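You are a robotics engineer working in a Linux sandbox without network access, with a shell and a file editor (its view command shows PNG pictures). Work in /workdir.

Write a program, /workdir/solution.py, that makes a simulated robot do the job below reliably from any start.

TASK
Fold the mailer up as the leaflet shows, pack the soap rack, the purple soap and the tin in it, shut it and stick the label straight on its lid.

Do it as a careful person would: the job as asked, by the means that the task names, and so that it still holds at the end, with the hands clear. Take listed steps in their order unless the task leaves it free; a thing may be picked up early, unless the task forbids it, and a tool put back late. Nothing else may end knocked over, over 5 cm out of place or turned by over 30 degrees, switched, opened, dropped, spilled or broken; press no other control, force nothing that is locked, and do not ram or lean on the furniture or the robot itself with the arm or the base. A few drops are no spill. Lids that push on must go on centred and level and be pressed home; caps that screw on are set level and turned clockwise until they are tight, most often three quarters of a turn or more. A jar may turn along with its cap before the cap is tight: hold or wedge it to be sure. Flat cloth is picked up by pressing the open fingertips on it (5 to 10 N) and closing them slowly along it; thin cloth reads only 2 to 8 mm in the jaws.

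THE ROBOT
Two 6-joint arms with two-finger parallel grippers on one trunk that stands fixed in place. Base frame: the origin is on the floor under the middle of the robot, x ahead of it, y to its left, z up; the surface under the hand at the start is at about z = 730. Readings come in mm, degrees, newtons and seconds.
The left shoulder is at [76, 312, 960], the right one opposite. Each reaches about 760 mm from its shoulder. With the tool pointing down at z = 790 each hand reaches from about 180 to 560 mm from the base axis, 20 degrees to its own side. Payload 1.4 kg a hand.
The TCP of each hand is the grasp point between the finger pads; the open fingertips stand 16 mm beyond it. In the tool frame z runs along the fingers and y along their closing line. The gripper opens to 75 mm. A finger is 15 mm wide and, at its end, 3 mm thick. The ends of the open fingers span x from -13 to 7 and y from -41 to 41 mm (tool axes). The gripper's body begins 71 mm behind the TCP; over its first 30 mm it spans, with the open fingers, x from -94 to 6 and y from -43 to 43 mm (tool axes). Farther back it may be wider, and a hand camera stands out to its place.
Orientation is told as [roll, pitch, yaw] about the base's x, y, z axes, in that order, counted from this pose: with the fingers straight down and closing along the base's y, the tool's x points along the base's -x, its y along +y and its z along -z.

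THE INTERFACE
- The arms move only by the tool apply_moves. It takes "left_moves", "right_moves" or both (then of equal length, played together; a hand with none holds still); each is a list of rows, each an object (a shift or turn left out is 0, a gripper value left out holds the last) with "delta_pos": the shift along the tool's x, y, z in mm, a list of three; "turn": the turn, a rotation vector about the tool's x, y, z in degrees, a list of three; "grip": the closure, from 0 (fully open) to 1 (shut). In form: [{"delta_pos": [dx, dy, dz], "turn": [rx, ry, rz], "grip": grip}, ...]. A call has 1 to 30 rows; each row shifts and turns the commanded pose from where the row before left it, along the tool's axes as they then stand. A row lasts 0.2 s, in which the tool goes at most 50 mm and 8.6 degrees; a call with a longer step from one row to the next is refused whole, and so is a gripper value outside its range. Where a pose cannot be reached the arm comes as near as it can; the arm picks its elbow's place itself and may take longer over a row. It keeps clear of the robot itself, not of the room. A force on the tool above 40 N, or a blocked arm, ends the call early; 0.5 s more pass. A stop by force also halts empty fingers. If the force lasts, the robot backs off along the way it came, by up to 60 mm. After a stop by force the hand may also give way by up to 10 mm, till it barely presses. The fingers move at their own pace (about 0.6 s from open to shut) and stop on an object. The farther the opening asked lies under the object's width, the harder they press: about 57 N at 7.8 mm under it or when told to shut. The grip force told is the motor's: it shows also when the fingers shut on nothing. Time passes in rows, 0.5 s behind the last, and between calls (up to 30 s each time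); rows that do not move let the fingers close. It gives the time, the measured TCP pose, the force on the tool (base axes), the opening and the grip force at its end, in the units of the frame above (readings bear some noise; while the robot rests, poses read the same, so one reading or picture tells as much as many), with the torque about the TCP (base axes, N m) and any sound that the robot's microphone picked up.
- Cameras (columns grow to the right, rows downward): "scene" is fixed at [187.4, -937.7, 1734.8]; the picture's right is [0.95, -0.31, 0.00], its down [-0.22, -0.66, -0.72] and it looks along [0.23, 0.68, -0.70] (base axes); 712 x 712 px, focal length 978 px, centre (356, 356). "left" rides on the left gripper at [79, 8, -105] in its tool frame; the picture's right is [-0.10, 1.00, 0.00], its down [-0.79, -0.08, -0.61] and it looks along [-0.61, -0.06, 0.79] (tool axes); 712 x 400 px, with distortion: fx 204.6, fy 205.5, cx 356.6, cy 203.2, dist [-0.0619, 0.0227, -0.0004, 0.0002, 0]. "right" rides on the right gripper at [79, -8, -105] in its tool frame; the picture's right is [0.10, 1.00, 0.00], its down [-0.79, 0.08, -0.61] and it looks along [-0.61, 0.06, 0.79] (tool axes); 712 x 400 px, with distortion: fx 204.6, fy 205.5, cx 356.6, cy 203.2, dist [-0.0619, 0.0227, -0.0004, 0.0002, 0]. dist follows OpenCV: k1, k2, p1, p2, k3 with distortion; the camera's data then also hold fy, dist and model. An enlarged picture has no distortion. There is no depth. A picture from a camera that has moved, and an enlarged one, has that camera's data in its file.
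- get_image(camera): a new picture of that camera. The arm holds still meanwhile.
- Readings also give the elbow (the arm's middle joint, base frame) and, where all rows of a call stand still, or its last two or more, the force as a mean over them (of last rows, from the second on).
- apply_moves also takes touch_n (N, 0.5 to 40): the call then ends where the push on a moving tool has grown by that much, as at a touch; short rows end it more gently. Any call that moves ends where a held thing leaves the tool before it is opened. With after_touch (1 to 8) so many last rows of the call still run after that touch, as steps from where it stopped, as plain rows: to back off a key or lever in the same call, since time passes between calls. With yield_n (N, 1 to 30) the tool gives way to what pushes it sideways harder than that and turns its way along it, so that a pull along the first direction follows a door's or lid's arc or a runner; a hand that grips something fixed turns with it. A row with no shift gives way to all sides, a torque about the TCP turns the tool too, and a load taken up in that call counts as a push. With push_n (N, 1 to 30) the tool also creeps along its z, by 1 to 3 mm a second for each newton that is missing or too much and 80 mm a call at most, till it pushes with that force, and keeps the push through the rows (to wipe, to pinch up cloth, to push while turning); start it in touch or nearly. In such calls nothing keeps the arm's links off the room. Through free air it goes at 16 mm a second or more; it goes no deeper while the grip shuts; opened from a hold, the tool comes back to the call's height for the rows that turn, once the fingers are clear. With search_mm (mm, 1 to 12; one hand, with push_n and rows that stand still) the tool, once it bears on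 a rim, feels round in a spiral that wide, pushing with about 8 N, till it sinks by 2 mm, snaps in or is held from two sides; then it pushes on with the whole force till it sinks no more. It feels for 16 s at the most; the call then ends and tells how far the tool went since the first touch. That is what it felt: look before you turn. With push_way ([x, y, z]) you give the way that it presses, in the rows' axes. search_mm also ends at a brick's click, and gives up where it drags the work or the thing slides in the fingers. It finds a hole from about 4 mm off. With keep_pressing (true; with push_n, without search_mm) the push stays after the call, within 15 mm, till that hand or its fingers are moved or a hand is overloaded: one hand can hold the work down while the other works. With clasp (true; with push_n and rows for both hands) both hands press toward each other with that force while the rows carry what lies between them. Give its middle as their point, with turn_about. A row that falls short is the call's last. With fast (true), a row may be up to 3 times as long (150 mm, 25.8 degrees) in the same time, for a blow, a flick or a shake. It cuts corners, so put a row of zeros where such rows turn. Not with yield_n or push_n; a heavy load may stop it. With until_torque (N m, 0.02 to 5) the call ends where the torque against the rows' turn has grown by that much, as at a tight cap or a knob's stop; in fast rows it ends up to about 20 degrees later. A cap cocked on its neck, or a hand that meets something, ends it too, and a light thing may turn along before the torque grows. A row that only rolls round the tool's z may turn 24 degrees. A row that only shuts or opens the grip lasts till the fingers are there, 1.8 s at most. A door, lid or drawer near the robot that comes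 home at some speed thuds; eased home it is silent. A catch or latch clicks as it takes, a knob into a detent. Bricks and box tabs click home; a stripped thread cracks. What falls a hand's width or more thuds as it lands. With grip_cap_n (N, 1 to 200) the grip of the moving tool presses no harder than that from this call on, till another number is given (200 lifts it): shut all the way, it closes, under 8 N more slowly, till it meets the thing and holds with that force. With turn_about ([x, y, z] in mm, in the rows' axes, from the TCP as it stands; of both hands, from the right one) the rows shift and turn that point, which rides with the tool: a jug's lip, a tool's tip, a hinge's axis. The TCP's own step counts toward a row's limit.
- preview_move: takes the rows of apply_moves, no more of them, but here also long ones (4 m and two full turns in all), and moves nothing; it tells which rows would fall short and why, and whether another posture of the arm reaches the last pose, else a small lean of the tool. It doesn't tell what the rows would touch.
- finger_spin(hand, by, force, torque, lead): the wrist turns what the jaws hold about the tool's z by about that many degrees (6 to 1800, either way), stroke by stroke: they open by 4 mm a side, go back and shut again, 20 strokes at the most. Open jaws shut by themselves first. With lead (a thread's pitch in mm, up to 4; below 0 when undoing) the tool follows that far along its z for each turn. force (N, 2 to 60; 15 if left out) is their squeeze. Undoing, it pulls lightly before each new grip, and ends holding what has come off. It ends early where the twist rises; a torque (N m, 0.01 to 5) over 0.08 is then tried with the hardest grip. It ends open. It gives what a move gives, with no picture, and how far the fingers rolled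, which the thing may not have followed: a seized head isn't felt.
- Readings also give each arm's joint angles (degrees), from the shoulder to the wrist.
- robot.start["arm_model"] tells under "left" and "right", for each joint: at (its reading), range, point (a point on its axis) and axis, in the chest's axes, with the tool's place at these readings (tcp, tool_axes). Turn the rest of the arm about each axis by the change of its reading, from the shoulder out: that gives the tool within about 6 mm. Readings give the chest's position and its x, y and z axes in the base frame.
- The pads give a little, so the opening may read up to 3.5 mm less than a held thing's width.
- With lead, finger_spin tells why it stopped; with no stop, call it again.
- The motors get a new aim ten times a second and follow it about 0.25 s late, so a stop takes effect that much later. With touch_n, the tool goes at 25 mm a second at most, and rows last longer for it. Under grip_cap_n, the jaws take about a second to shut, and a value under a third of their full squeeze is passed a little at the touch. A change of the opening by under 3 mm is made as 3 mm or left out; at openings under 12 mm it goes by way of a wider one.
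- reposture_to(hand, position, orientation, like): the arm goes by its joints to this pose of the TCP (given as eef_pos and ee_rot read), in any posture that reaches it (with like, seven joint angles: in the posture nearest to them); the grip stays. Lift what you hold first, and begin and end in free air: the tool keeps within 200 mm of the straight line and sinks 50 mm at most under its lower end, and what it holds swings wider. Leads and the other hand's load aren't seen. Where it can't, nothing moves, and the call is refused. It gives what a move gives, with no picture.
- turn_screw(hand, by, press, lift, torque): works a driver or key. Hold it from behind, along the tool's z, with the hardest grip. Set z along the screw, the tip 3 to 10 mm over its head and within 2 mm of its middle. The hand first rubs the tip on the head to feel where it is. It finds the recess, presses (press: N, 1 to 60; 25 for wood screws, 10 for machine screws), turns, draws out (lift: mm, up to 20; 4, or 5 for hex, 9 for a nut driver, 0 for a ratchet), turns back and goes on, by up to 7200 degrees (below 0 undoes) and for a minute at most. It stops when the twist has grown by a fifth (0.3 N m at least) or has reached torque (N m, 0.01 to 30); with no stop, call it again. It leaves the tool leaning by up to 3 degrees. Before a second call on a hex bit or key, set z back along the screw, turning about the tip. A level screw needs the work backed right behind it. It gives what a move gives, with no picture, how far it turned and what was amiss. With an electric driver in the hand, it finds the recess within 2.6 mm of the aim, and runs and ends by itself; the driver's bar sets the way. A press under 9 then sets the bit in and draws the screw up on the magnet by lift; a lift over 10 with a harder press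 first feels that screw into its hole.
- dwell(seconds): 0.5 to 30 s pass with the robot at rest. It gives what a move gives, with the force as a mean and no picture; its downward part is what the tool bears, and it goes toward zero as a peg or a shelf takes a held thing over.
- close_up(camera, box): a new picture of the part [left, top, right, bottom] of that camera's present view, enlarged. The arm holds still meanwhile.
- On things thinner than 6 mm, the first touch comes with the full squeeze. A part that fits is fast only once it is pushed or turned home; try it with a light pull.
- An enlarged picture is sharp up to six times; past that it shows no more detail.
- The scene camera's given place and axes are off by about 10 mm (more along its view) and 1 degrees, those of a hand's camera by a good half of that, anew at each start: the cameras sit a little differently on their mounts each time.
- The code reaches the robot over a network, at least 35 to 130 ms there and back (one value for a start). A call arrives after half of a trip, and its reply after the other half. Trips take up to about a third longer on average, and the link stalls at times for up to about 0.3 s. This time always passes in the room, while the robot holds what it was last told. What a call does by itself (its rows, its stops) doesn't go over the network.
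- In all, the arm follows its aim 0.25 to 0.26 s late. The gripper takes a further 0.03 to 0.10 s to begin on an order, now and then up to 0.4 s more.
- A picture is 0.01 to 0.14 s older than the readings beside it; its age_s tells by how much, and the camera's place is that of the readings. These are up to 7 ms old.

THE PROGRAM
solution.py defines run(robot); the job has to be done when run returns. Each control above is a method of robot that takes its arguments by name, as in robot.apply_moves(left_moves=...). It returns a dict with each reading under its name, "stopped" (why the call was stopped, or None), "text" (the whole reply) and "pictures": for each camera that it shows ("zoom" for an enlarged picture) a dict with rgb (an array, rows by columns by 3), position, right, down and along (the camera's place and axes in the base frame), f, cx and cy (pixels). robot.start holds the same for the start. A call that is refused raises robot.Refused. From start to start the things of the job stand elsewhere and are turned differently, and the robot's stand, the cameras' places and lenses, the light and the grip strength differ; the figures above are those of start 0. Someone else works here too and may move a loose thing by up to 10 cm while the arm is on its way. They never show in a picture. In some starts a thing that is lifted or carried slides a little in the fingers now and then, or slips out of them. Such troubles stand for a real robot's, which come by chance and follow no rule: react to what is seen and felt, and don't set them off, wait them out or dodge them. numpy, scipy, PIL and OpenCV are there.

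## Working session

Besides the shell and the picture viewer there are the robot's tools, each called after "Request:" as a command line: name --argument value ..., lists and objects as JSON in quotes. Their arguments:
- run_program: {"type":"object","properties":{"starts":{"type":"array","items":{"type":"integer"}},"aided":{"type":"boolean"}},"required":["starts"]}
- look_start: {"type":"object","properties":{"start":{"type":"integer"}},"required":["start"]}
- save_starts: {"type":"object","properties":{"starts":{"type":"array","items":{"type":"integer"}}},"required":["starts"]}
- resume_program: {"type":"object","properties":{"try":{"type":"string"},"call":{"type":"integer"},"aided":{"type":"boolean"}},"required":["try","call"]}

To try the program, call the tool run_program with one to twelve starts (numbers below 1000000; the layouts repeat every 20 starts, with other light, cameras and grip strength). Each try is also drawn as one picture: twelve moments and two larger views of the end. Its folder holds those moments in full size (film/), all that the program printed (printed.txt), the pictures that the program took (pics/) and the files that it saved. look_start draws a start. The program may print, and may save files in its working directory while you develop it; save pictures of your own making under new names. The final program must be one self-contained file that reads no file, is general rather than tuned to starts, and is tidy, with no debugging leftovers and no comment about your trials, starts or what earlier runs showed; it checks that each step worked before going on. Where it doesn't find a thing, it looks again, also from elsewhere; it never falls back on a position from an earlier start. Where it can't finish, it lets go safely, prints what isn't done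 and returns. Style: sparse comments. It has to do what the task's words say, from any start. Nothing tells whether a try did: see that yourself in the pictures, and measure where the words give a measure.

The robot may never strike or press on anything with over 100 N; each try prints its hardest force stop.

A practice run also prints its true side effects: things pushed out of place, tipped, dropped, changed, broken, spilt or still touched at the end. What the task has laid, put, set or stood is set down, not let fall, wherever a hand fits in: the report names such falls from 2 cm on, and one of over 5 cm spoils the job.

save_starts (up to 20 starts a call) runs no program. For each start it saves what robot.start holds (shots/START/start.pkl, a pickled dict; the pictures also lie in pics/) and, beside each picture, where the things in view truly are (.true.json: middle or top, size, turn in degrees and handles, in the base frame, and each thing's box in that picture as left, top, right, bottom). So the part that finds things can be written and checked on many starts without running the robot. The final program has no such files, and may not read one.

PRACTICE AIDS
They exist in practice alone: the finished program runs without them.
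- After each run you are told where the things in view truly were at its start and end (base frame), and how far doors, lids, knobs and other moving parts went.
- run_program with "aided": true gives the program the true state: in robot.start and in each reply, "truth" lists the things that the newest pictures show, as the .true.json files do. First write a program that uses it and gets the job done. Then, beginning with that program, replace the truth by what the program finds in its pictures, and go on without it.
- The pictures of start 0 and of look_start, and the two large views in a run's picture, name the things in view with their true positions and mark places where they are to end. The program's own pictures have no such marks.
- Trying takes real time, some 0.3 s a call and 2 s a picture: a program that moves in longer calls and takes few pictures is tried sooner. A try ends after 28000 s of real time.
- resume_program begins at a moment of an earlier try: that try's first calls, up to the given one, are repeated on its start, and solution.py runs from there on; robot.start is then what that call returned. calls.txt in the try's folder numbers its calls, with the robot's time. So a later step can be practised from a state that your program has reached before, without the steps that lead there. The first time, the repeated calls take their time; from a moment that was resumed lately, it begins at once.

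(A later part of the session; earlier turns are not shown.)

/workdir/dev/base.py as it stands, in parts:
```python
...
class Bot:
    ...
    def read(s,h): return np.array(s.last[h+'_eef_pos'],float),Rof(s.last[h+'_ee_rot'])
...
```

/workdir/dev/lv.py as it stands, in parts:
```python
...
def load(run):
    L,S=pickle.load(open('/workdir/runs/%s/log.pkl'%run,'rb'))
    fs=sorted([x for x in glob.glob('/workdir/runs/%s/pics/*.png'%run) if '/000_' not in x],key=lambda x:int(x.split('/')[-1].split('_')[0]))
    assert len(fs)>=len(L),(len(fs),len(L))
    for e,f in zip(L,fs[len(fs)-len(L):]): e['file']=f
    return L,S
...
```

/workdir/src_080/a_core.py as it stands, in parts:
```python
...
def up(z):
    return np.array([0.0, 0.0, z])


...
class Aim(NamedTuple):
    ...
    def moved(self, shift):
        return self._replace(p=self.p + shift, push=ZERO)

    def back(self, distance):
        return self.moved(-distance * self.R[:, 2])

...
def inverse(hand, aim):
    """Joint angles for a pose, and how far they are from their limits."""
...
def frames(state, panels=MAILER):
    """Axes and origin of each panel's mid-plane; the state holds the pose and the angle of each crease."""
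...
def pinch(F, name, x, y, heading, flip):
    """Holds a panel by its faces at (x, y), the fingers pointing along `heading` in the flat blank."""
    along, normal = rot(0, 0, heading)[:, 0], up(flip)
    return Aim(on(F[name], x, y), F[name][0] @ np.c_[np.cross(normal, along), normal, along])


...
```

```bash
cd /workdir && cat > dev/lb2.py <<'E'
for f in ('a_core','b_vision','c_job'): exec(open('/workdir/src/%s.py'%f).read())
np.set_printoptions(suppress=True,linewidth=200,precision=1)
import pickle,glob
for d in sorted(glob.glob('runs/080_start*')):
    L,S=pickle.load(open(d+'/log.pkl','rb'))
    b=S[9]['job']['box']; print(d,{k:round(b[k]) for k in ('x','y','yaw','back','lid','left wing','flap')})
    a=pinch(frames(b),'left wing',160,107,-113,-1)
    for x in (a.back(75).moved(up(25)),a.back(45),a): print('   ',inverse('left',x))
E
python3 dev/lb2.py
```

```text
runs/080_start10 {'x': 382, 'y': -83, 'yaw': 14, 'back': 62, 'lid': -29, 'left wing': 0, 'flap': -3}
    (array([  2.9,  61.1,  66.2,  63.9,  12.3, -42. ]), np.float64(10.337447188908229))
    (array([  6.5,  59.8,  76.6,  38.2,  12.2, -25. ]), np.float64(10.153321674815047))
    (array([11.9, 57.6, 86.3,  8.2, 13.7, -1.9]), np.float64(11.722411999885836))
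runs/080_start24 {'x': 380, 'y': -80, 'yaw': 15, 'back': 62, 'lid': -29, 'left wing': -2, 'flap': -3}
    (array([  2.4,  60.6,  67.8,  65.2,  11.6, -46.2]), np.float64(9.558306698334576))
    (array([  6. ,  59. ,  78.7,  37.8,  11.3, -27.8]), np.float64(9.259350430569853))
    (array([11.5, 56.5, 89.1,  5.3, 12.9, -2.6]), np.float64(10.871739173909447))
runs/080_start25 {'x': 378, 'y': -82, 'yaw': 15, 'back': 62, 'lid': -22, 'left wing': -4, 'flap': -1}
    (array([  3. ,  57.7,  71. ,  62.4,  12.3, -49.9]), np.float64(10.270135201704676))
    (array([  6.7,  56.6,  81.1,  36.3,  12.1, -32.5]), np.float64(10.108667324786438))
    (array([12.2, 54.6, 90.4,  6. , 13.8, -9. ]), np.float64(11.79084288229592))
runs/080_start26 {'x': 380, 'y': -82, 'yaw': 14, 'back': 65, 'lid': -20, 'left wing': -4, 'flap': -4}
    (array([  3.6,  55.8,  71.9,  61.7,  13.3, -52.7]), np.float64(11.338954502535358))
    (array([  7.3,  55.1,  81.4,  37.4,  13.2, -36.7]), np.float64(11.235081100253765))
    (array([ 12.7,  53.3,  90.1,   9.4,  14.8, -15. ]), np.float64(12.83480233931138))
runs/080_start28 {'x': 380, 'y': -81, 'yaw': 14, 'back': 64, 'lid': -23, 'left wing': -9, 'flap': -6}
    (array([  3. ,  77.4,  38.5, 102.4,  10.5, -79.4]), np.float64(-14.364277455997382))
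    (array([  6.5,  70.8,  56.2,  72.8,   8.8, -60.8]), np.float64(6.765567423541015))
    (array([ 11.9,  60.7,  78.6,  24.7,   8.6, -24.6]), np.float64(6.571286256371508))
runs/080_start31 {'x': 378, 'y': -79, 'yaw': 15, 'back': 62, 'lid': -24, 'left wing': -5, 'flap': -3}
    (array([  2.4,  61.9,  65. ,  71.4,  11.3, -56.1]), np.float64(9.275817731585803))
    (array([  6.1,  59.5,  76.8,  43.3,  10.7, -37. ]), np.float64(8.692519576883697))
    (array([11.5, 56. , 88.9,  8. , 12. , -9.7]), np.float64(10.029953950530697))
runs/080_start34 {'x': 382, 'y': -81, 'yaw': 14, 'back': 63, 'lid': -23, 'left wing': -4, 'flap': -4}
    (array([  3. ,  62.4,  62.6,  72.5,  11.9, -56.9]), np.float64(9.948561820961402))
    (array([  6.6,  60.1,  74.2,  45.8,  11.4, -39.2]), np.float64(9.388906125291868))
    (array([ 12. ,  56.5,  86.1,  12.4,  12.6, -13.5]), np.float64(10.582166346898077))
runs/080_start36 {'x': 375, 'y': -81, 'yaw': 15, 'back': 62, 'lid': -22, 'left wing': -3, 'flap': -4}
    (array([  2.9,  56. ,  74. ,  59.9,  12.3, -49. ]), np.float64(10.343615622033624))
    (array([  6.6,  55.2,  83.7,  33.8,  12.3, -31.5]), np.float64(10.257436520750005))
    (array([12.1, 53.6, 92.6,  4. , 14.1, -8.3]), np.float64(12.0555157704962))
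runs/080_start37 {'x': 376, 'y': -82, 'yaw': 14, 'back': 62, 'lid': -21, 'left wing': -4, 'flap': -3}
    (array([  3.1,  56.5,  72.5,  61.2,  12.6, -50.2]), np.float64(10.565853890065583))
    (array([  6.8,  55.7,  82.3,  35.5,  12.4, -33.1]), np.float64(10.444249629931974))
    (array([ 12.3,  53.9,  91.3,   6. ,  14.1, -10.1]), np.float64(12.147342786298182))
runs/080_start38 {'x': 380, 'y': -81, 'yaw': 15, 'back': 59, 'lid': -15, 'left wing': -4, 'flap': -3}
    (array([  3. ,  56. ,  72.6,  59.9,  13.1, -51.4]), np.float64(11.053740564961771))
    (array([  6.7,  55.4,  82.1,  35.2,  13. , -35.1]), np.float64(11.019808503018268))
    (array([ 12.1,  53.8,  90.5,   7.1,  14.7, -13.3]), np.float64(12.74098813663798))
runs/080_start39 {'x': 385, 'y': -82, 'yaw': 14, 'back': 62, 'lid': -19, 'left wing': -5, 'flap': -5}
    (array([  3.1,  62.8,  61.2,  73.2,  12.1, -59.3]), np.float64(10.113786489158741))
    (array([  6.7,  60.4,  72.9,  46.9,  11.6, -41.9]), np.float64(9.563990974581102))
    (array([ 12.1,  56.7,  84.8,  14. ,  12.7, -16.8]), np.float64(10.717783279913263))
runs/080_start9 {'x': 377, 'y': -82, 'yaw': 15, 'back': 62, 'lid': -16, 'left wing': -3, 'flap': -4}
    (array([  3.4,  50.8,  80.3,  51.2,  14.2, -46.2]), np.float64(12.174996727901572))
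    (array([  7.1,  51.4,  88.3,  28. ,  14.5, -31.2]), np.float64(12.506696278078195))
    (array([ 12.7,  51.1,  94.7,   3.3,  16.6, -11.9]), np.float64(14.581731399379038))
```

```bash
cd /workdir && for s in 9 39 10 24 25; do echo == $s; grep -E "^2[89]\." runs/080_start$s/trace.txt | cut -c1-190; grep -A3 -E "^27 " runs/080_start$s/printed.txt | cut -c1-160; done
```

```text
== 9
28.492 take_la:1282 371,38,-12 t0 LI88 L91 RT84 l@[-142 261 224] e[-1 -4 4] w0.0 f[5 -1 2] lab[169. -402. 76.] y12 t0
28.493 find:821 371,38,-12 t0 LI88 L91 r@[150 -402 219] e[3 0 -1] w74.4 f[-8 2 -3] lab[169. -402. 76.] y12 t0
28.496 take_la:1290 371,38,-12 t0 LI88 L91 r@[109 -425 110] e[-1 -1 -5] w32.2 f[3 -1 -1] lab[169. -402. 76.] y12 t0
28.497 take_la:1291 371,38,-12 t0 LI88 L91 r@[108 -425 73] e[-5 -2 -2] w32.2 f[0 -1 5] lab[169. -402. 76.] y12 t0
28.498 take_la:1291 371,38,-12 t0 LI88 L91 r@[121 -422 78] e[7 1 3] w32.2 f[-1 0 4] lab[169. -402. 76.] y12 t0
28.499 take_la:1291 371,38,-12 t0 LI88 L91 r@[111 -423 74] e[-3 0 -2] w32.2 f[2 0 -2] lab[169. -402. 76.] y12 t0
28.500 take_la:1292 371,38,-12 t0 LI88 L91 r@[144 -418 79] e[7 0 4] w32.2 f[-3 -1 3] lab[169. -402. 76.] y12 t0
28.501 take_la:1292 371,38,-12 t0 LI88 L91 r@[130 -418 70] e[-7 0 -5] w32.2 f[2 0 -5] lab[169. -402. 76.] y12 t0
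28.502 take_la:1292 371,38,-12 t0 LI88 L91 r@[139 -417 79] e[2 1 4] w32.2 f[0 0 -4] lab[169. -402. 76.] y12 t0
28.503 take_la:1293 371,38,-12 t0 LI88 L91 r@[139 -418 81] e[1 0 1] w16.3 f[-2 -1 -6] lab[169. -402. 76.] y12 t0
28.504 take_la:1294 371,38,-12 t0 LI88 L91 r@[143 -418 88] e[3 -1 4] w0.4 f[-1 1 2] lab[172. -402. 85.] y11 t5 STOP
28.505 withdra:1406 371,38,-12 t0 LI88 L91 l@[-143 262 224] e[0 1 0] w15.9 f[-2 -1 -1] lab[172. -402. 85.] y11 t5
28.506 withdra:1408 371,38,-12 t0 LI88 RT84 l@[-142 260 270] e[1 0 1] w15.9 f[-5 1 -5] lab[172. -402. 85.] y11 t5
28.507 withdra:1410 371,38,-12 t0 LI88 RT84 l@[-142 260 270] e[0 0 1] w15.9 f[-5 0 -4] lab[172. -402. 85.] y11 t5
28.508 withdra:1411 371,38,-12 t0 LI88 L91 l@[-141 262 219] e[0 -3 -1] w0.0 f[1 -2 4] lab[172. -402. 85.] y11 t5
28.509 withdra:1406 371,38,-12 t0 LI88 L91 r@[144 -418 89] e[2 0 1] w16.3 f[0 0 3] lab[171. -401. 81.] y11 t8
28.510 withdra:1408 371,38,-12 t0 LI88 L91 r@[106 -421 112] e[-1 -2 -3] w16.3 f[3 -1 -4] lab[171. -401. 75.] y11 t0
28.511 withdra:1410 371,38,-12 t0 LI88 L91 r@[110 -420 165] e[3 -1 4] w16.3 f[0 -2 -4] lab[171. -401. 75.] y11 t0
28.512 withdra:1411 371,38,-12 t0 LI88 L91 RT84 r@[10 -378 218] e[1 0 -2] w0.0 f[-6 0 -2] lab[171. -401. 75.] y11 t0
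28.513 take_la:1282 371,38,-12 t0 LI88 L91 RT84 l@[-140 263 218] e[1 -2 -2] w0.0 f[0 0 2] lab[171. -401. 75.] y11 t0
28.514 find:821 371,38,-12 t0 LI88 L91 r@[149 -402 217] e[2 0 -3] w74.7 f[-8 2 -4] lab[171. -401. 75.] y11 t0
28.517 take_la:1290 371,38,-12 t0 LI88 L91 r@[107 -423 109] e[-4 0 -6] w32.6 f[3 -2 -3] lab[171. -401. 75.] y11 t0
28.518 take_la:1291 371,38,-12 t0 LI88 L91 r@[106 -423 69] e[-9 -1 -6] w32.6 f[0 -1 5] lab[171. -401. 75.] y11 t0
28.519 take_la:1291 371,38,-12 t0 LI88 L91 r@[122 -421 79] e[7 1 4] w32.6 f[-1 1 -4] lab[171. -401. 75.] y11 t0
28.520 take_la:1291 371,38,-12 t0 LI88 L91 r@[106 -422 72] e[-8 0 -3] w32.6 f[2 -1 -5] lab[171. -401. 75.] y11 t0
28.521 take_la:1292 371,38,-12 t0 LI88 L91 r@[147 -419 82] e[8 -1 6] w32.6 f[-3 0 4] lab[171. -401. 75.] y11 t0
28.522 take_la:1292 371,38,-12 t0 LI88 L91 r@[136 -419 74] e[-2 -2 -1] w32.6 f[0 -1 5] lab[171. -401. 75.] y11 t0
28.523 take_la:1292 371,38,-12 t0 LI88 L91 r@[141 -417 75] e[2 1 0] w32.6 f[-2 -1 4] lab[171. -401. 75.] y11 t0
28.524 take_la:1293 371,38,-12 t0 LI88 L91 r@[135 -417 75] e[-4 1 -5] w16.3 f[3 1 -6] lab[171. -401. 75.] y11 t0
28.525 take_la:1294 371,38,-12 t0 LI88 L91 r@[145 -416 89] e[5 2 6] w0.0 f[-2 2 -1] lab[181. -400. 82.] y13 t0
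28.526 take_la:1295 371,38,-12 t0 LI88 L91 r@[154 -413 142] e[1 1 -3] w0.0 f[0 -2 -5] lab[184. -401. 118.] y12 t41
29.527 bring_l:1300 371,38,-12 t0 L91 RI95 RT84 r@[-17 -20 127] e[-5 1 -8] w0.0 f[-1 -10 2] lab[11. -17. 99.] y1 t43
29.529 bring_l:1301 371,38,-12 t0 L91 RI95 RT84 r@[-16 -18 136] e[-4 3 1] w0.0 f[-2 -8 1] lab[12. -15. 108.] y1 t42
29.530 bring_l:1301 371,38,-12 t0 L91 RI95 RT84 r@[-10 -25 131] e[2 -4 -4] w0.0 f[1 9 -2] lab[18. -23. 103.] y0 t42
29.531 bring_l:1301 371,38,-12 t0 L91 RI95 RT84 r@[-10 -19 139] e[2 2 4] w0.0 f[1 -1 -3] lab[20. -17. 111.] y0 t42
29.532 bring_l:1305 371,38,-12 t0 L91 RI95 RT84 l@[72 47 247] e[2 2 2] w75.1 f[-6 3 -3] lab[20. -16. 112.] y0 t41
27 [491] 767s pressing the lid home: 371,38,-12 t0
  found [ 444.4 -398.9  805.3   -1.3] ([453.0, -390.0, 806.0], 0.0)
  [504] STOP stopped in row 2 (right hand): the force on the tool passed its limit 
  !! Setback stopped in row 2 (right hand): the force on the tool passed its limit at 40 N (the readings are from after the stop); the commanded pose is now the
== 39
28.494 take_la:1282 376,47,-12 t0 L92 l@[-145 256 223] e[0 -1 3] w0.0 f[4 -1 1] lab[178. -419. 76.] y25 t0
28.495 find:821 376,47,-12 t0 L92 r@[141 -413 220] e[2 0 0] w74.9 f[-7 3 -3] lab[178. -419. 76.] y25 t0
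28.498 take_la:1290 376,47,-12 t0 L92 r@[125 -454 113] e[-1 0 -3] w32.2 f[4 -1 -2] lab[178. -419. 76.] y25 t0
28.499 take_la:1291 376,47,-12 t0 L92 r@[124 -454 72] e[-5 -1 -3] w32.2 f[0 -1 3] lab[178. -419. 76.] y25 t0
28.500 take_la:1291 376,47,-12 t0 L92 r@[133 -454 80] e[4 -1 4] w32.2 f[-3 -1 4] lab[178. -419. 76.] y25 t0
28.501 take_la:1291 376,47,-12 t0 L92 r@[128 -453 76] e[-1 0 1] w32.2 f[1 0 3] lab[178. -419. 76.] y25 t0
28.502 take_la:1292 376,47,-12 t0 L92 r@[154 -444 78] e[4 -1 2] w32.2 f[-5 0 2] lab[178. -419. 76.] y25 t0
28.503 take_la:1292 376,47,-12 t0 L92 r@[149 -443 74] e[-2 0 -1] w32.2 f[2 -2 -1] lab[178. -419. 76.] y25 t0
28.504 take_la:1292 376,47,-12 t0 L92 r@[151 -443 75] e[0 0 0] w32.2 f[-2 0 -1] lab[178. -419. 76.] y25 t0
28.505 take_la:1293 376,47,-12 t0 L92 r@[153 -443 78] e[2 0 -1] w16.1 f[-2 -1 -5] lab[178. -419. 76.] y25 t0
28.506 take_la:1294 376,47,-12 t0 L92 r@[159 -443 91] e[6 -1 8] w0.2 f[0 0 3] lab[183. -419. 85.] y24 t11 STOP
28.507 withdra:1406 376,47,-12 t0 L92 l@[-146 255 223] e[1 0 0] w16.1 f[-2 0 -2] lab[183. -419. 85.] y24 t11
28.508 withdra:1408 376,47,-12 t0 L92 l@[-146 254 270] e[0 0 1] w16.1 f[-5 0 -4] lab[183. -419. 85.] y24 t11
28.509 withdra:1410 376,47,-12 t0 L92 l@[-146 254 270] e[-1 -1 1] w16.1 f[-5 0 -4] lab[183. -419. 85.] y24 t11
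28.510 withdra:1411 376,47,-12 t0 L92 l@[-143 256 221] e[1 -1 1] w0.0 f[5 -2 2] lab[183. -419. 85.] y24 t11
28.511 withdra:1406 376,47,-12 t0 L92 r@[159 -442 91] e[0 0 0] w16.3 f[-1 1 2] lab[182. -419. 81.] y24 t10
28.512 withdra:1408 376,47,-12 t0 L92 r@[120 -451 111] e[-3 1 -6] w16.3 f[4 1 -5] lab[181. -419. 75.] y24 t1
28.513 withdra:1410 376,47,-12 t0 L92 r@[126 -452 163] e[3 -1 2] w16.3 f[1 1 -4] lab[181. -419. 75.] y24 t1
28.514 withdra:1411 376,47,-12 t0 L92 r@[-1 -388 219] e[0 -1 -1] w0.0 f[-5 0 -2] lab[181. -419. 75.] y24 t1
28.515 take_la:1282 376,47,-12 t0 L92 l@[-142 256 220] e[2 0 0] w0.0 f[5 0 1] lab[181. -419. 75.] y24 t1
28.516 find:821 376,47,-12 t0 L92 r@[141 -412 215] e[3 1 -5] w74.9 f[-6 1 -2] lab[181. -419. 75.] y24 t1
28.519 take_la:1290 376,47,-12 t0 L92 r@[125 -453 106] e[-4 1 -9] w32.4 f[4 -1 -3] lab[181. -419. 75.] y24 t1
28.521 take_la:1291 376,47,-12 t0 L92 r@[127 -453 71] e[-5 0 -4] w32.4 f[-1 -1 4] lab[181. -419. 75.] y24 t1
28.522 take_la:1291 376,47,-12 t0 L92 r@[137 -454 78] e[5 -1 2] w32.4 f[-3 0 4] lab[181. -419. 75.] y24 t1
28.523 take_la:1291 376,47,-12 t0 L92 r@[132 -453 75] e[0 0 0] w32.4 f[3 -1 -6] lab[181. -419. 75.] y24 t1
28.524 take_la:1292 376,47,-12 t0 L92 r@[156 -443 79] e[2 0 4] w32.4 f[-4 -1 3] lab[181. -419. 75.] y24 t1
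28.525 take_la:1292 376,47,-12 t0 L92 r@[155 -443 76] e[1 0 1] w32.4 f[-4 0 2] lab[181. -419. 75.] y24 t1
28.526 take_la:1293 376,47,-12 t0 L92 r@[155 -443 78] e[0 0 -1] w16.3 f[-1 -1 -6] lab[181. -419. 75.] y24 t1
28.527 take_la:1294 376,47,-12 t0 L92 r@[161 -443 92] e[5 -1 8] w0.0 f[-2 0 0] lab[189. -420. 84.] y24 t6
28.528 take_la:1295 376,47,-12 t0 L92 r@[170 -437 145] e[1 -1 0] w0.0 f[-2 0 -5] lab[194. -417. 122.] y24 t40
29.529 bring_l:1300 376,47,-12 t0 L92 r@[-16 -19 133] e[-4 2 -2] w0.0 f[-2 -10 0] lab[11. -14. 105.] y1 t42
29.530 bring_l:1301 376,47,-12 t0 L92 r@[-16 -20 134] e[-4 1 -1] w0.0 f[-2 -10 1] lab[12. -16. 107.] y1 t42
29.531 bring_l:1301 376,47,-12 t0 L92 r@[-11 -20 136] e[1 1 1] w0.0 f[-3 -8 0] lab[17. -16. 109.] y0 t42
29.532 bring_l:1301 376,47,-12 t0 L92 r@[-11 -20 135] e[1 1 0] w0.0 f[2 9 -2] lab[18. -17. 107.] y0 t41
29.533 bring_l:1305 376,47,-12 t0 L92 l@[71 44 247] e[1 -1 2] w74.4 f[-7 4 -3] lab[18. -18. 107.] y0 t42
27 [493] 803s pressing the lid home: 376,47,-12 t0
  found [ 463.1 -410.7  805.3   12.4] ([463.0, -400.0, 806.0], 13.0)
  [506] STOP stopped in row 2 (right hand): the force on the tool passed its limit 
  !! Setback stopped in row 2 (right hand): the force on the tool passed its limit at 43 N (the readings are from after the stop); the commanded pose is now the
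== 10
28.493 take_la:1282 385,54,-13 t0 LI86 LT94 L91 l@[-150 245 223] e[1 -1 3] w0.0 f[6 0 1] lab[166. -417. 76.] y13 t0
28.494 find:821 385,54,-13 t0 LI86 LT94 L91 r@[158 -411 224] e[3 2 4] w74.9 f[-8 3 -4] lab[166. -417. 76.] y13 t0
28.497 take_la:1290 385,54,-13 t0 LI86 LT94 L91 r@[111 -436 112] e[-5 0 -3] w32.4 f[5 -2 -2] lab[166. -417. 76.] y13 t0
28.498 take_la:1291 385,54,-13 t0 LI86 LT94 L91 r@[111 -436 73] e[-8 -1 -2] w32.4 f[1 -2 5] lab[166. -417. 76.] y13 t0
28.499 take_la:1291 385,54,-13 t0 LI86 LT94 L91 r@[126 -433 82] e[7 2 6] w32.4 f[-2 1 5] lab[166. -417. 76.] y13 t0
28.500 take_la:1291 385,54,-13 t0 LI86 LT94 L91 r@[116 -434 74] e[-2 1 -2] w32.4 f[0 0 3] lab[166. -417. 76.] y13 t0
28.501 take_la:1292 385,54,-13 t0 LI86 LT94 L91 r@[147 -430 79] e[5 -1 3] w32.4 f[-3 0 3] lab[166. -417. 76.] y13 t0
28.502 take_la:1292 385,54,-13 t0 LI86 LT94 L91 r@[136 -431 70] e[-6 -2 -5] w32.4 f[0 -2 5] lab[166. -417. 76.] y13 t0
28.503 take_la:1292 385,54,-13 t0 LI86 LT94 L91 r@[145 -428 77] e[3 1 2] w32.4 f[-2 -1 0] lab[166. -417. 76.] y13 t0
28.504 take_la:1293 385,54,-13 t0 LI86 LT94 L91 r@[138 -430 76] e[-5 -1 -3] w16.3 f[2 0 -6] lab[166. -417. 76.] y13 t0
28.505 take_la:1294 385,54,-13 t0 LI86 LT94 L91 r@[148 -430 92] e[4 -1 8] w0.0 f[-3 0 0] lab[178. -417. 83.] y14 t0
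28.506 take_la:1295 385,54,-13 t0 LI86 LT94 L91 r@[160 -425 148] e[2 1 3] w0.0 f[-1 -1 -4] lab[184. -413. 124.] y14 t42
29.507 bring_l:1300 385,54,-13 t0 LT94 L91 RI85 RT94 r@[-16 -18 136] e[-4 3 1] w0.0 f[-3 -11 0] lab[11. -9. 110.] y1 t43
29.508 bring_l:1301 385,54,-13 t0 LT94 L91 RI85 RT94 r@[-16 -19 137] e[-4 2 2] w0.0 f[-2 -10 0] lab[11. -10. 111.] y1 t42
29.509 bring_l:1301 385,54,-13 t0 LT94 L91 RI85 RT94 r@[-11 -22 135] e[1 -1 0] w0.0 f[1 10 -2] lab[16. -14. 108.] y1 t42
29.510 bring_l:1305 385,54,-13 t0 LT94 L91 RI85 RT94 l@[74 43 243] e[4 -2 -2] w74.9 f[-7 1 -2] lab[19. -14. 110.] y1 t42
27 [492] 785s pressing the lid home: 385,54,-13 t0 LT94 LI86
  found [ 441.5 -397.8  805.3   -1.1] ([453.0, -390.0, 806.0], 0.0)
28 [506] 806s taking the label: 385,54,-13 t0 LT94 LI86
  in hand [ 19. -11. 113.] y0 t43 true [ 19. -14. 110.] y1 t42
== 24
28.496 take_la:1282 395,50,-13 t0 LI85 LT94 L91 l@[-149 249 220] e[-2 0 0] w0.0 f[4 -1 2] lab[134. -420. 76.] y6 t0
28.497 find:821 395,50,-13 t0 LI85 LT94 L91 r@[153 -414 221] e[5 1 1] w75.1 f[-9 2 -4] lab[134. -420. 76.] y6 t0
28.500 take_la:1290 395,50,-13 t0 LI85 LT94 L91 r@[75 -435 110] e[-3 -1 -5] w32.2 f[5 -1 -2] lab[134. -420. 76.] y6 t0
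28.501 take_la:1291 395,50,-13 t0 LI85 LT94 L91 r@[77 -434 73] e[-4 -2 -2] w32.2 f[1 0 5] lab[134. -420. 76.] y6 t0
28.502 take_la:1291 395,50,-13 t0 LI85 LT94 L91 r@[86 -431 77] e[5 1 2] w32.2 f[-2 -1 5] lab[134. -420. 76.] y6 t0
28.503 take_la:1291 395,50,-13 t0 LI85 LT94 L91 r@[78 -433 74] e[-3 0 -1] w32.2 f[1 0 -7] lab[134. -420. 76.] y6 t0
28.504 take_la:1292 395,50,-13 t0 LI85 LT94 L91 r@[108 -428 78] e[3 3 3] w32.2 f[-3 2 3] lab[134. -420. 76.] y6 t0
28.505 take_la:1292 395,50,-13 t0 LI85 LT94 L91 r@[101 -432 73] e[-4 -1 -2] w32.2 f[0 1 4] lab[134. -420. 76.] y6 t0
28.506 take_la:1292 395,50,-13 t0 LI85 LT94 L91 r@[108 -430 77] e[3 0 2] w32.2 f[-3 0 1] lab[134. -420. 76.] y6 t0
28.507 take_la:1293 395,50,-13 t0 LI85 LT94 L91 r@[100 -431 74] e[-5 -1 -5] w16.3 f[1 2 -6] lab[134. -420. 73.] y6 t0
28.508 take_la:1294 395,50,-13 t0 LI85 LT94 L91 r@[108 -430 82] e[1 0 -1] w0.0 f[-2 2 -5] lab[137. -420. 83.] y6 t39
28.509 take_la:1295 395,50,-13 t0 LI85 LT94 L91 r@[123 -428 145] e[2 1 -1] w0.0 f[0 0 -5] lab[142. -418. 125.] y5 t51
29.510 bring_l:1300 395,50,-13 t0 LT94 L91 RI88 RW94 r@[-15 -19 133] e[-3 1 -2] w0.0 f[-2 -10 1] lab[1. -12. 114.] y1 t52
29.511 bring_l:1301 395,50,-13 t0 LT94 L91 RI88 RW94 r@[-15 -21 134] e[-3 0 -1] w0.0 f[-3 -10 0] lab[1. -13. 115.] y1 t51
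29.512 bring_l:1301 395,50,-13 t0 LT94 L91 RI88 RW94 r@[-12 -21 135] e[0 0 0] w0.0 f[-3 -10 2] lab[4. -14. 116.] y1 t51
29.513 bring_l:1305 395,50,-13 t0 LT94 L91 RI88 RW94 l@[70 44 243] e[0 -1 -2] w74.4 f[-9 3 -4] lab[5. -15. 116.] y1 t51
27 [495] 789s pressing the lid home: 395,50,-13 t0 LT94 LI85
  found [ 412.  -393.6  805.3   -8.2] ([431.0, -389.0, 806.0], -7.0)
28 [509] 810s taking the label: 395,50,-13 t0 LT94 LI85
  in hand [  6. -19. 114.] y3 t49 true [  5. -15. 116.] y1 t51
== 25
28.494 take_la:1282 385,50,-13 t0 LI86 LT94 L92 l@[-143 252 220] e[2 1 0] w0.0 f[5 -1 1] lab[156. -422. 76.] y15 t0
28.495 find:821 385,50,-13 t0 LI86 LT94 L92 r@[154 -410 221] e[3 4 1] w74.5 f[-8 3 -3] lab[156. -422. 76.] y15 t0
28.498 take_la:1290 385,50,-13 t0 LI86 LT94 L92 r@[97 -446 112] e[-4 1 -3] w32.0 f[4 -1 -3] lab[156. -422. 76.] y15 t0
28.499 take_la:1291 385,50,-13 t0 LI86 LT94 L92 r@[96 -446 71] e[-8 0 -4] w32.0 f[0 -3 4] lab[156. -422. 76.] y15 t0
28.500 take_la:1291 385,50,-13 t0 LI86 LT94 L92 r@[109 -444 80] e[5 1 4] w32.0 f[-1 2 4] lab[156. -422. 76.] y15 t0
28.501 take_la:1291 385,50,-13 t0 LI86 LT94 L92 r@[103 -444 75] e[-1 1 0] w32.0 f[2 1 0] lab[156. -422. 76.] y15 t0
28.502 take_la:1292 385,50,-13 t0 LI86 LT94 L92 r@[132 -443 78] e[4 -4 2] w32.0 f[-3 -2 3] lab[156. -422. 76.] y15 t0
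28.503 take_la:1292 385,50,-13 t0 LI86 LT94 L92 r@[123 -439 71] e[-4 0 -4] w32.0 f[2 -2 -5] lab[156. -422. 76.] y15 t0
28.504 take_la:1292 385,50,-13 t0 LI86 LT94 L92 r@[130 -439 76] e[2 0 0] w32.0 f[-1 -1 -5] lab[156. -422. 76.] y15 t0
28.505 take_la:1293 385,50,-13 t0 LI86 LT94 L92 r@[125 -440 78] e[-4 -1 -1] w16.0 f[2 -2 -4] lab[156. -422. 76.] y15 t0
28.506 take_la:1294 385,50,-13 t0 LI86 LT94 L92 r@[135 -439 91] e[5 0 7] w0.0 f[-2 0 -4] lab[166. -421. 83.] y14 t0
28.507 take_la:1295 385,50,-13 t0 LI86 LT94 L92 r@[144 -435 147] e[1 0 1] w0.0 f[-1 -1 -4] lab[170. -420. 123.] y14 t42
29.508 bring_l:1300 385,50,-13 t0 LT94 L92 RI85 RT94 r@[-13 -19 130] e[-1 3 -5] w0.0 f[-2 -10 0] lab[13. -10. 104.] y0 t43
29.509 bring_l:1301 385,50,-13 t0 LT94 L92 RI85 RT94 r@[-13 -19 131] e[-1 2 -4] w0.0 f[-2 -10 -1] lab[14. -11. 106.] y0 t42
29.510 bring_l:1301 385,50,-13 t0 LT94 L92 RI85 RT94 r@[-13 -22 131] e[-1 -1 -4] w0.0 f[1 8 -2] lab[12. -14. 104.] y0 t42
29.511 bring_l:1301 385,50,-13 t0 LT94 L92 RI85 RT94 r@[-12 -22 136] e[0 -1 1] w0.0 f[-2 -1 -3] lab[13. -13. 109.] y0 t42
29.512 bring_l:1305 385,50,-13 t0 LT94 L92 RI85 RT94 l@[73 44 246] e[3 -1 1] w74.9 f[-7 4 -4] lab[13. -13. 112.] y-1 t42
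27 [493] 807s pressing the lid home: 385,50,-13 t0 LI86 LT94
  found [ 429.5 -403.9  805.5    1.2] ([442.0, -396.0, 806.0], 2.0)
28 [507] 829s taking the label: 385,50,-13 t0 LI86 LT94
  in hand [ 14. -11. 114.] y-1 t42 true [ 13. -13. 112.] y-1 t42
```

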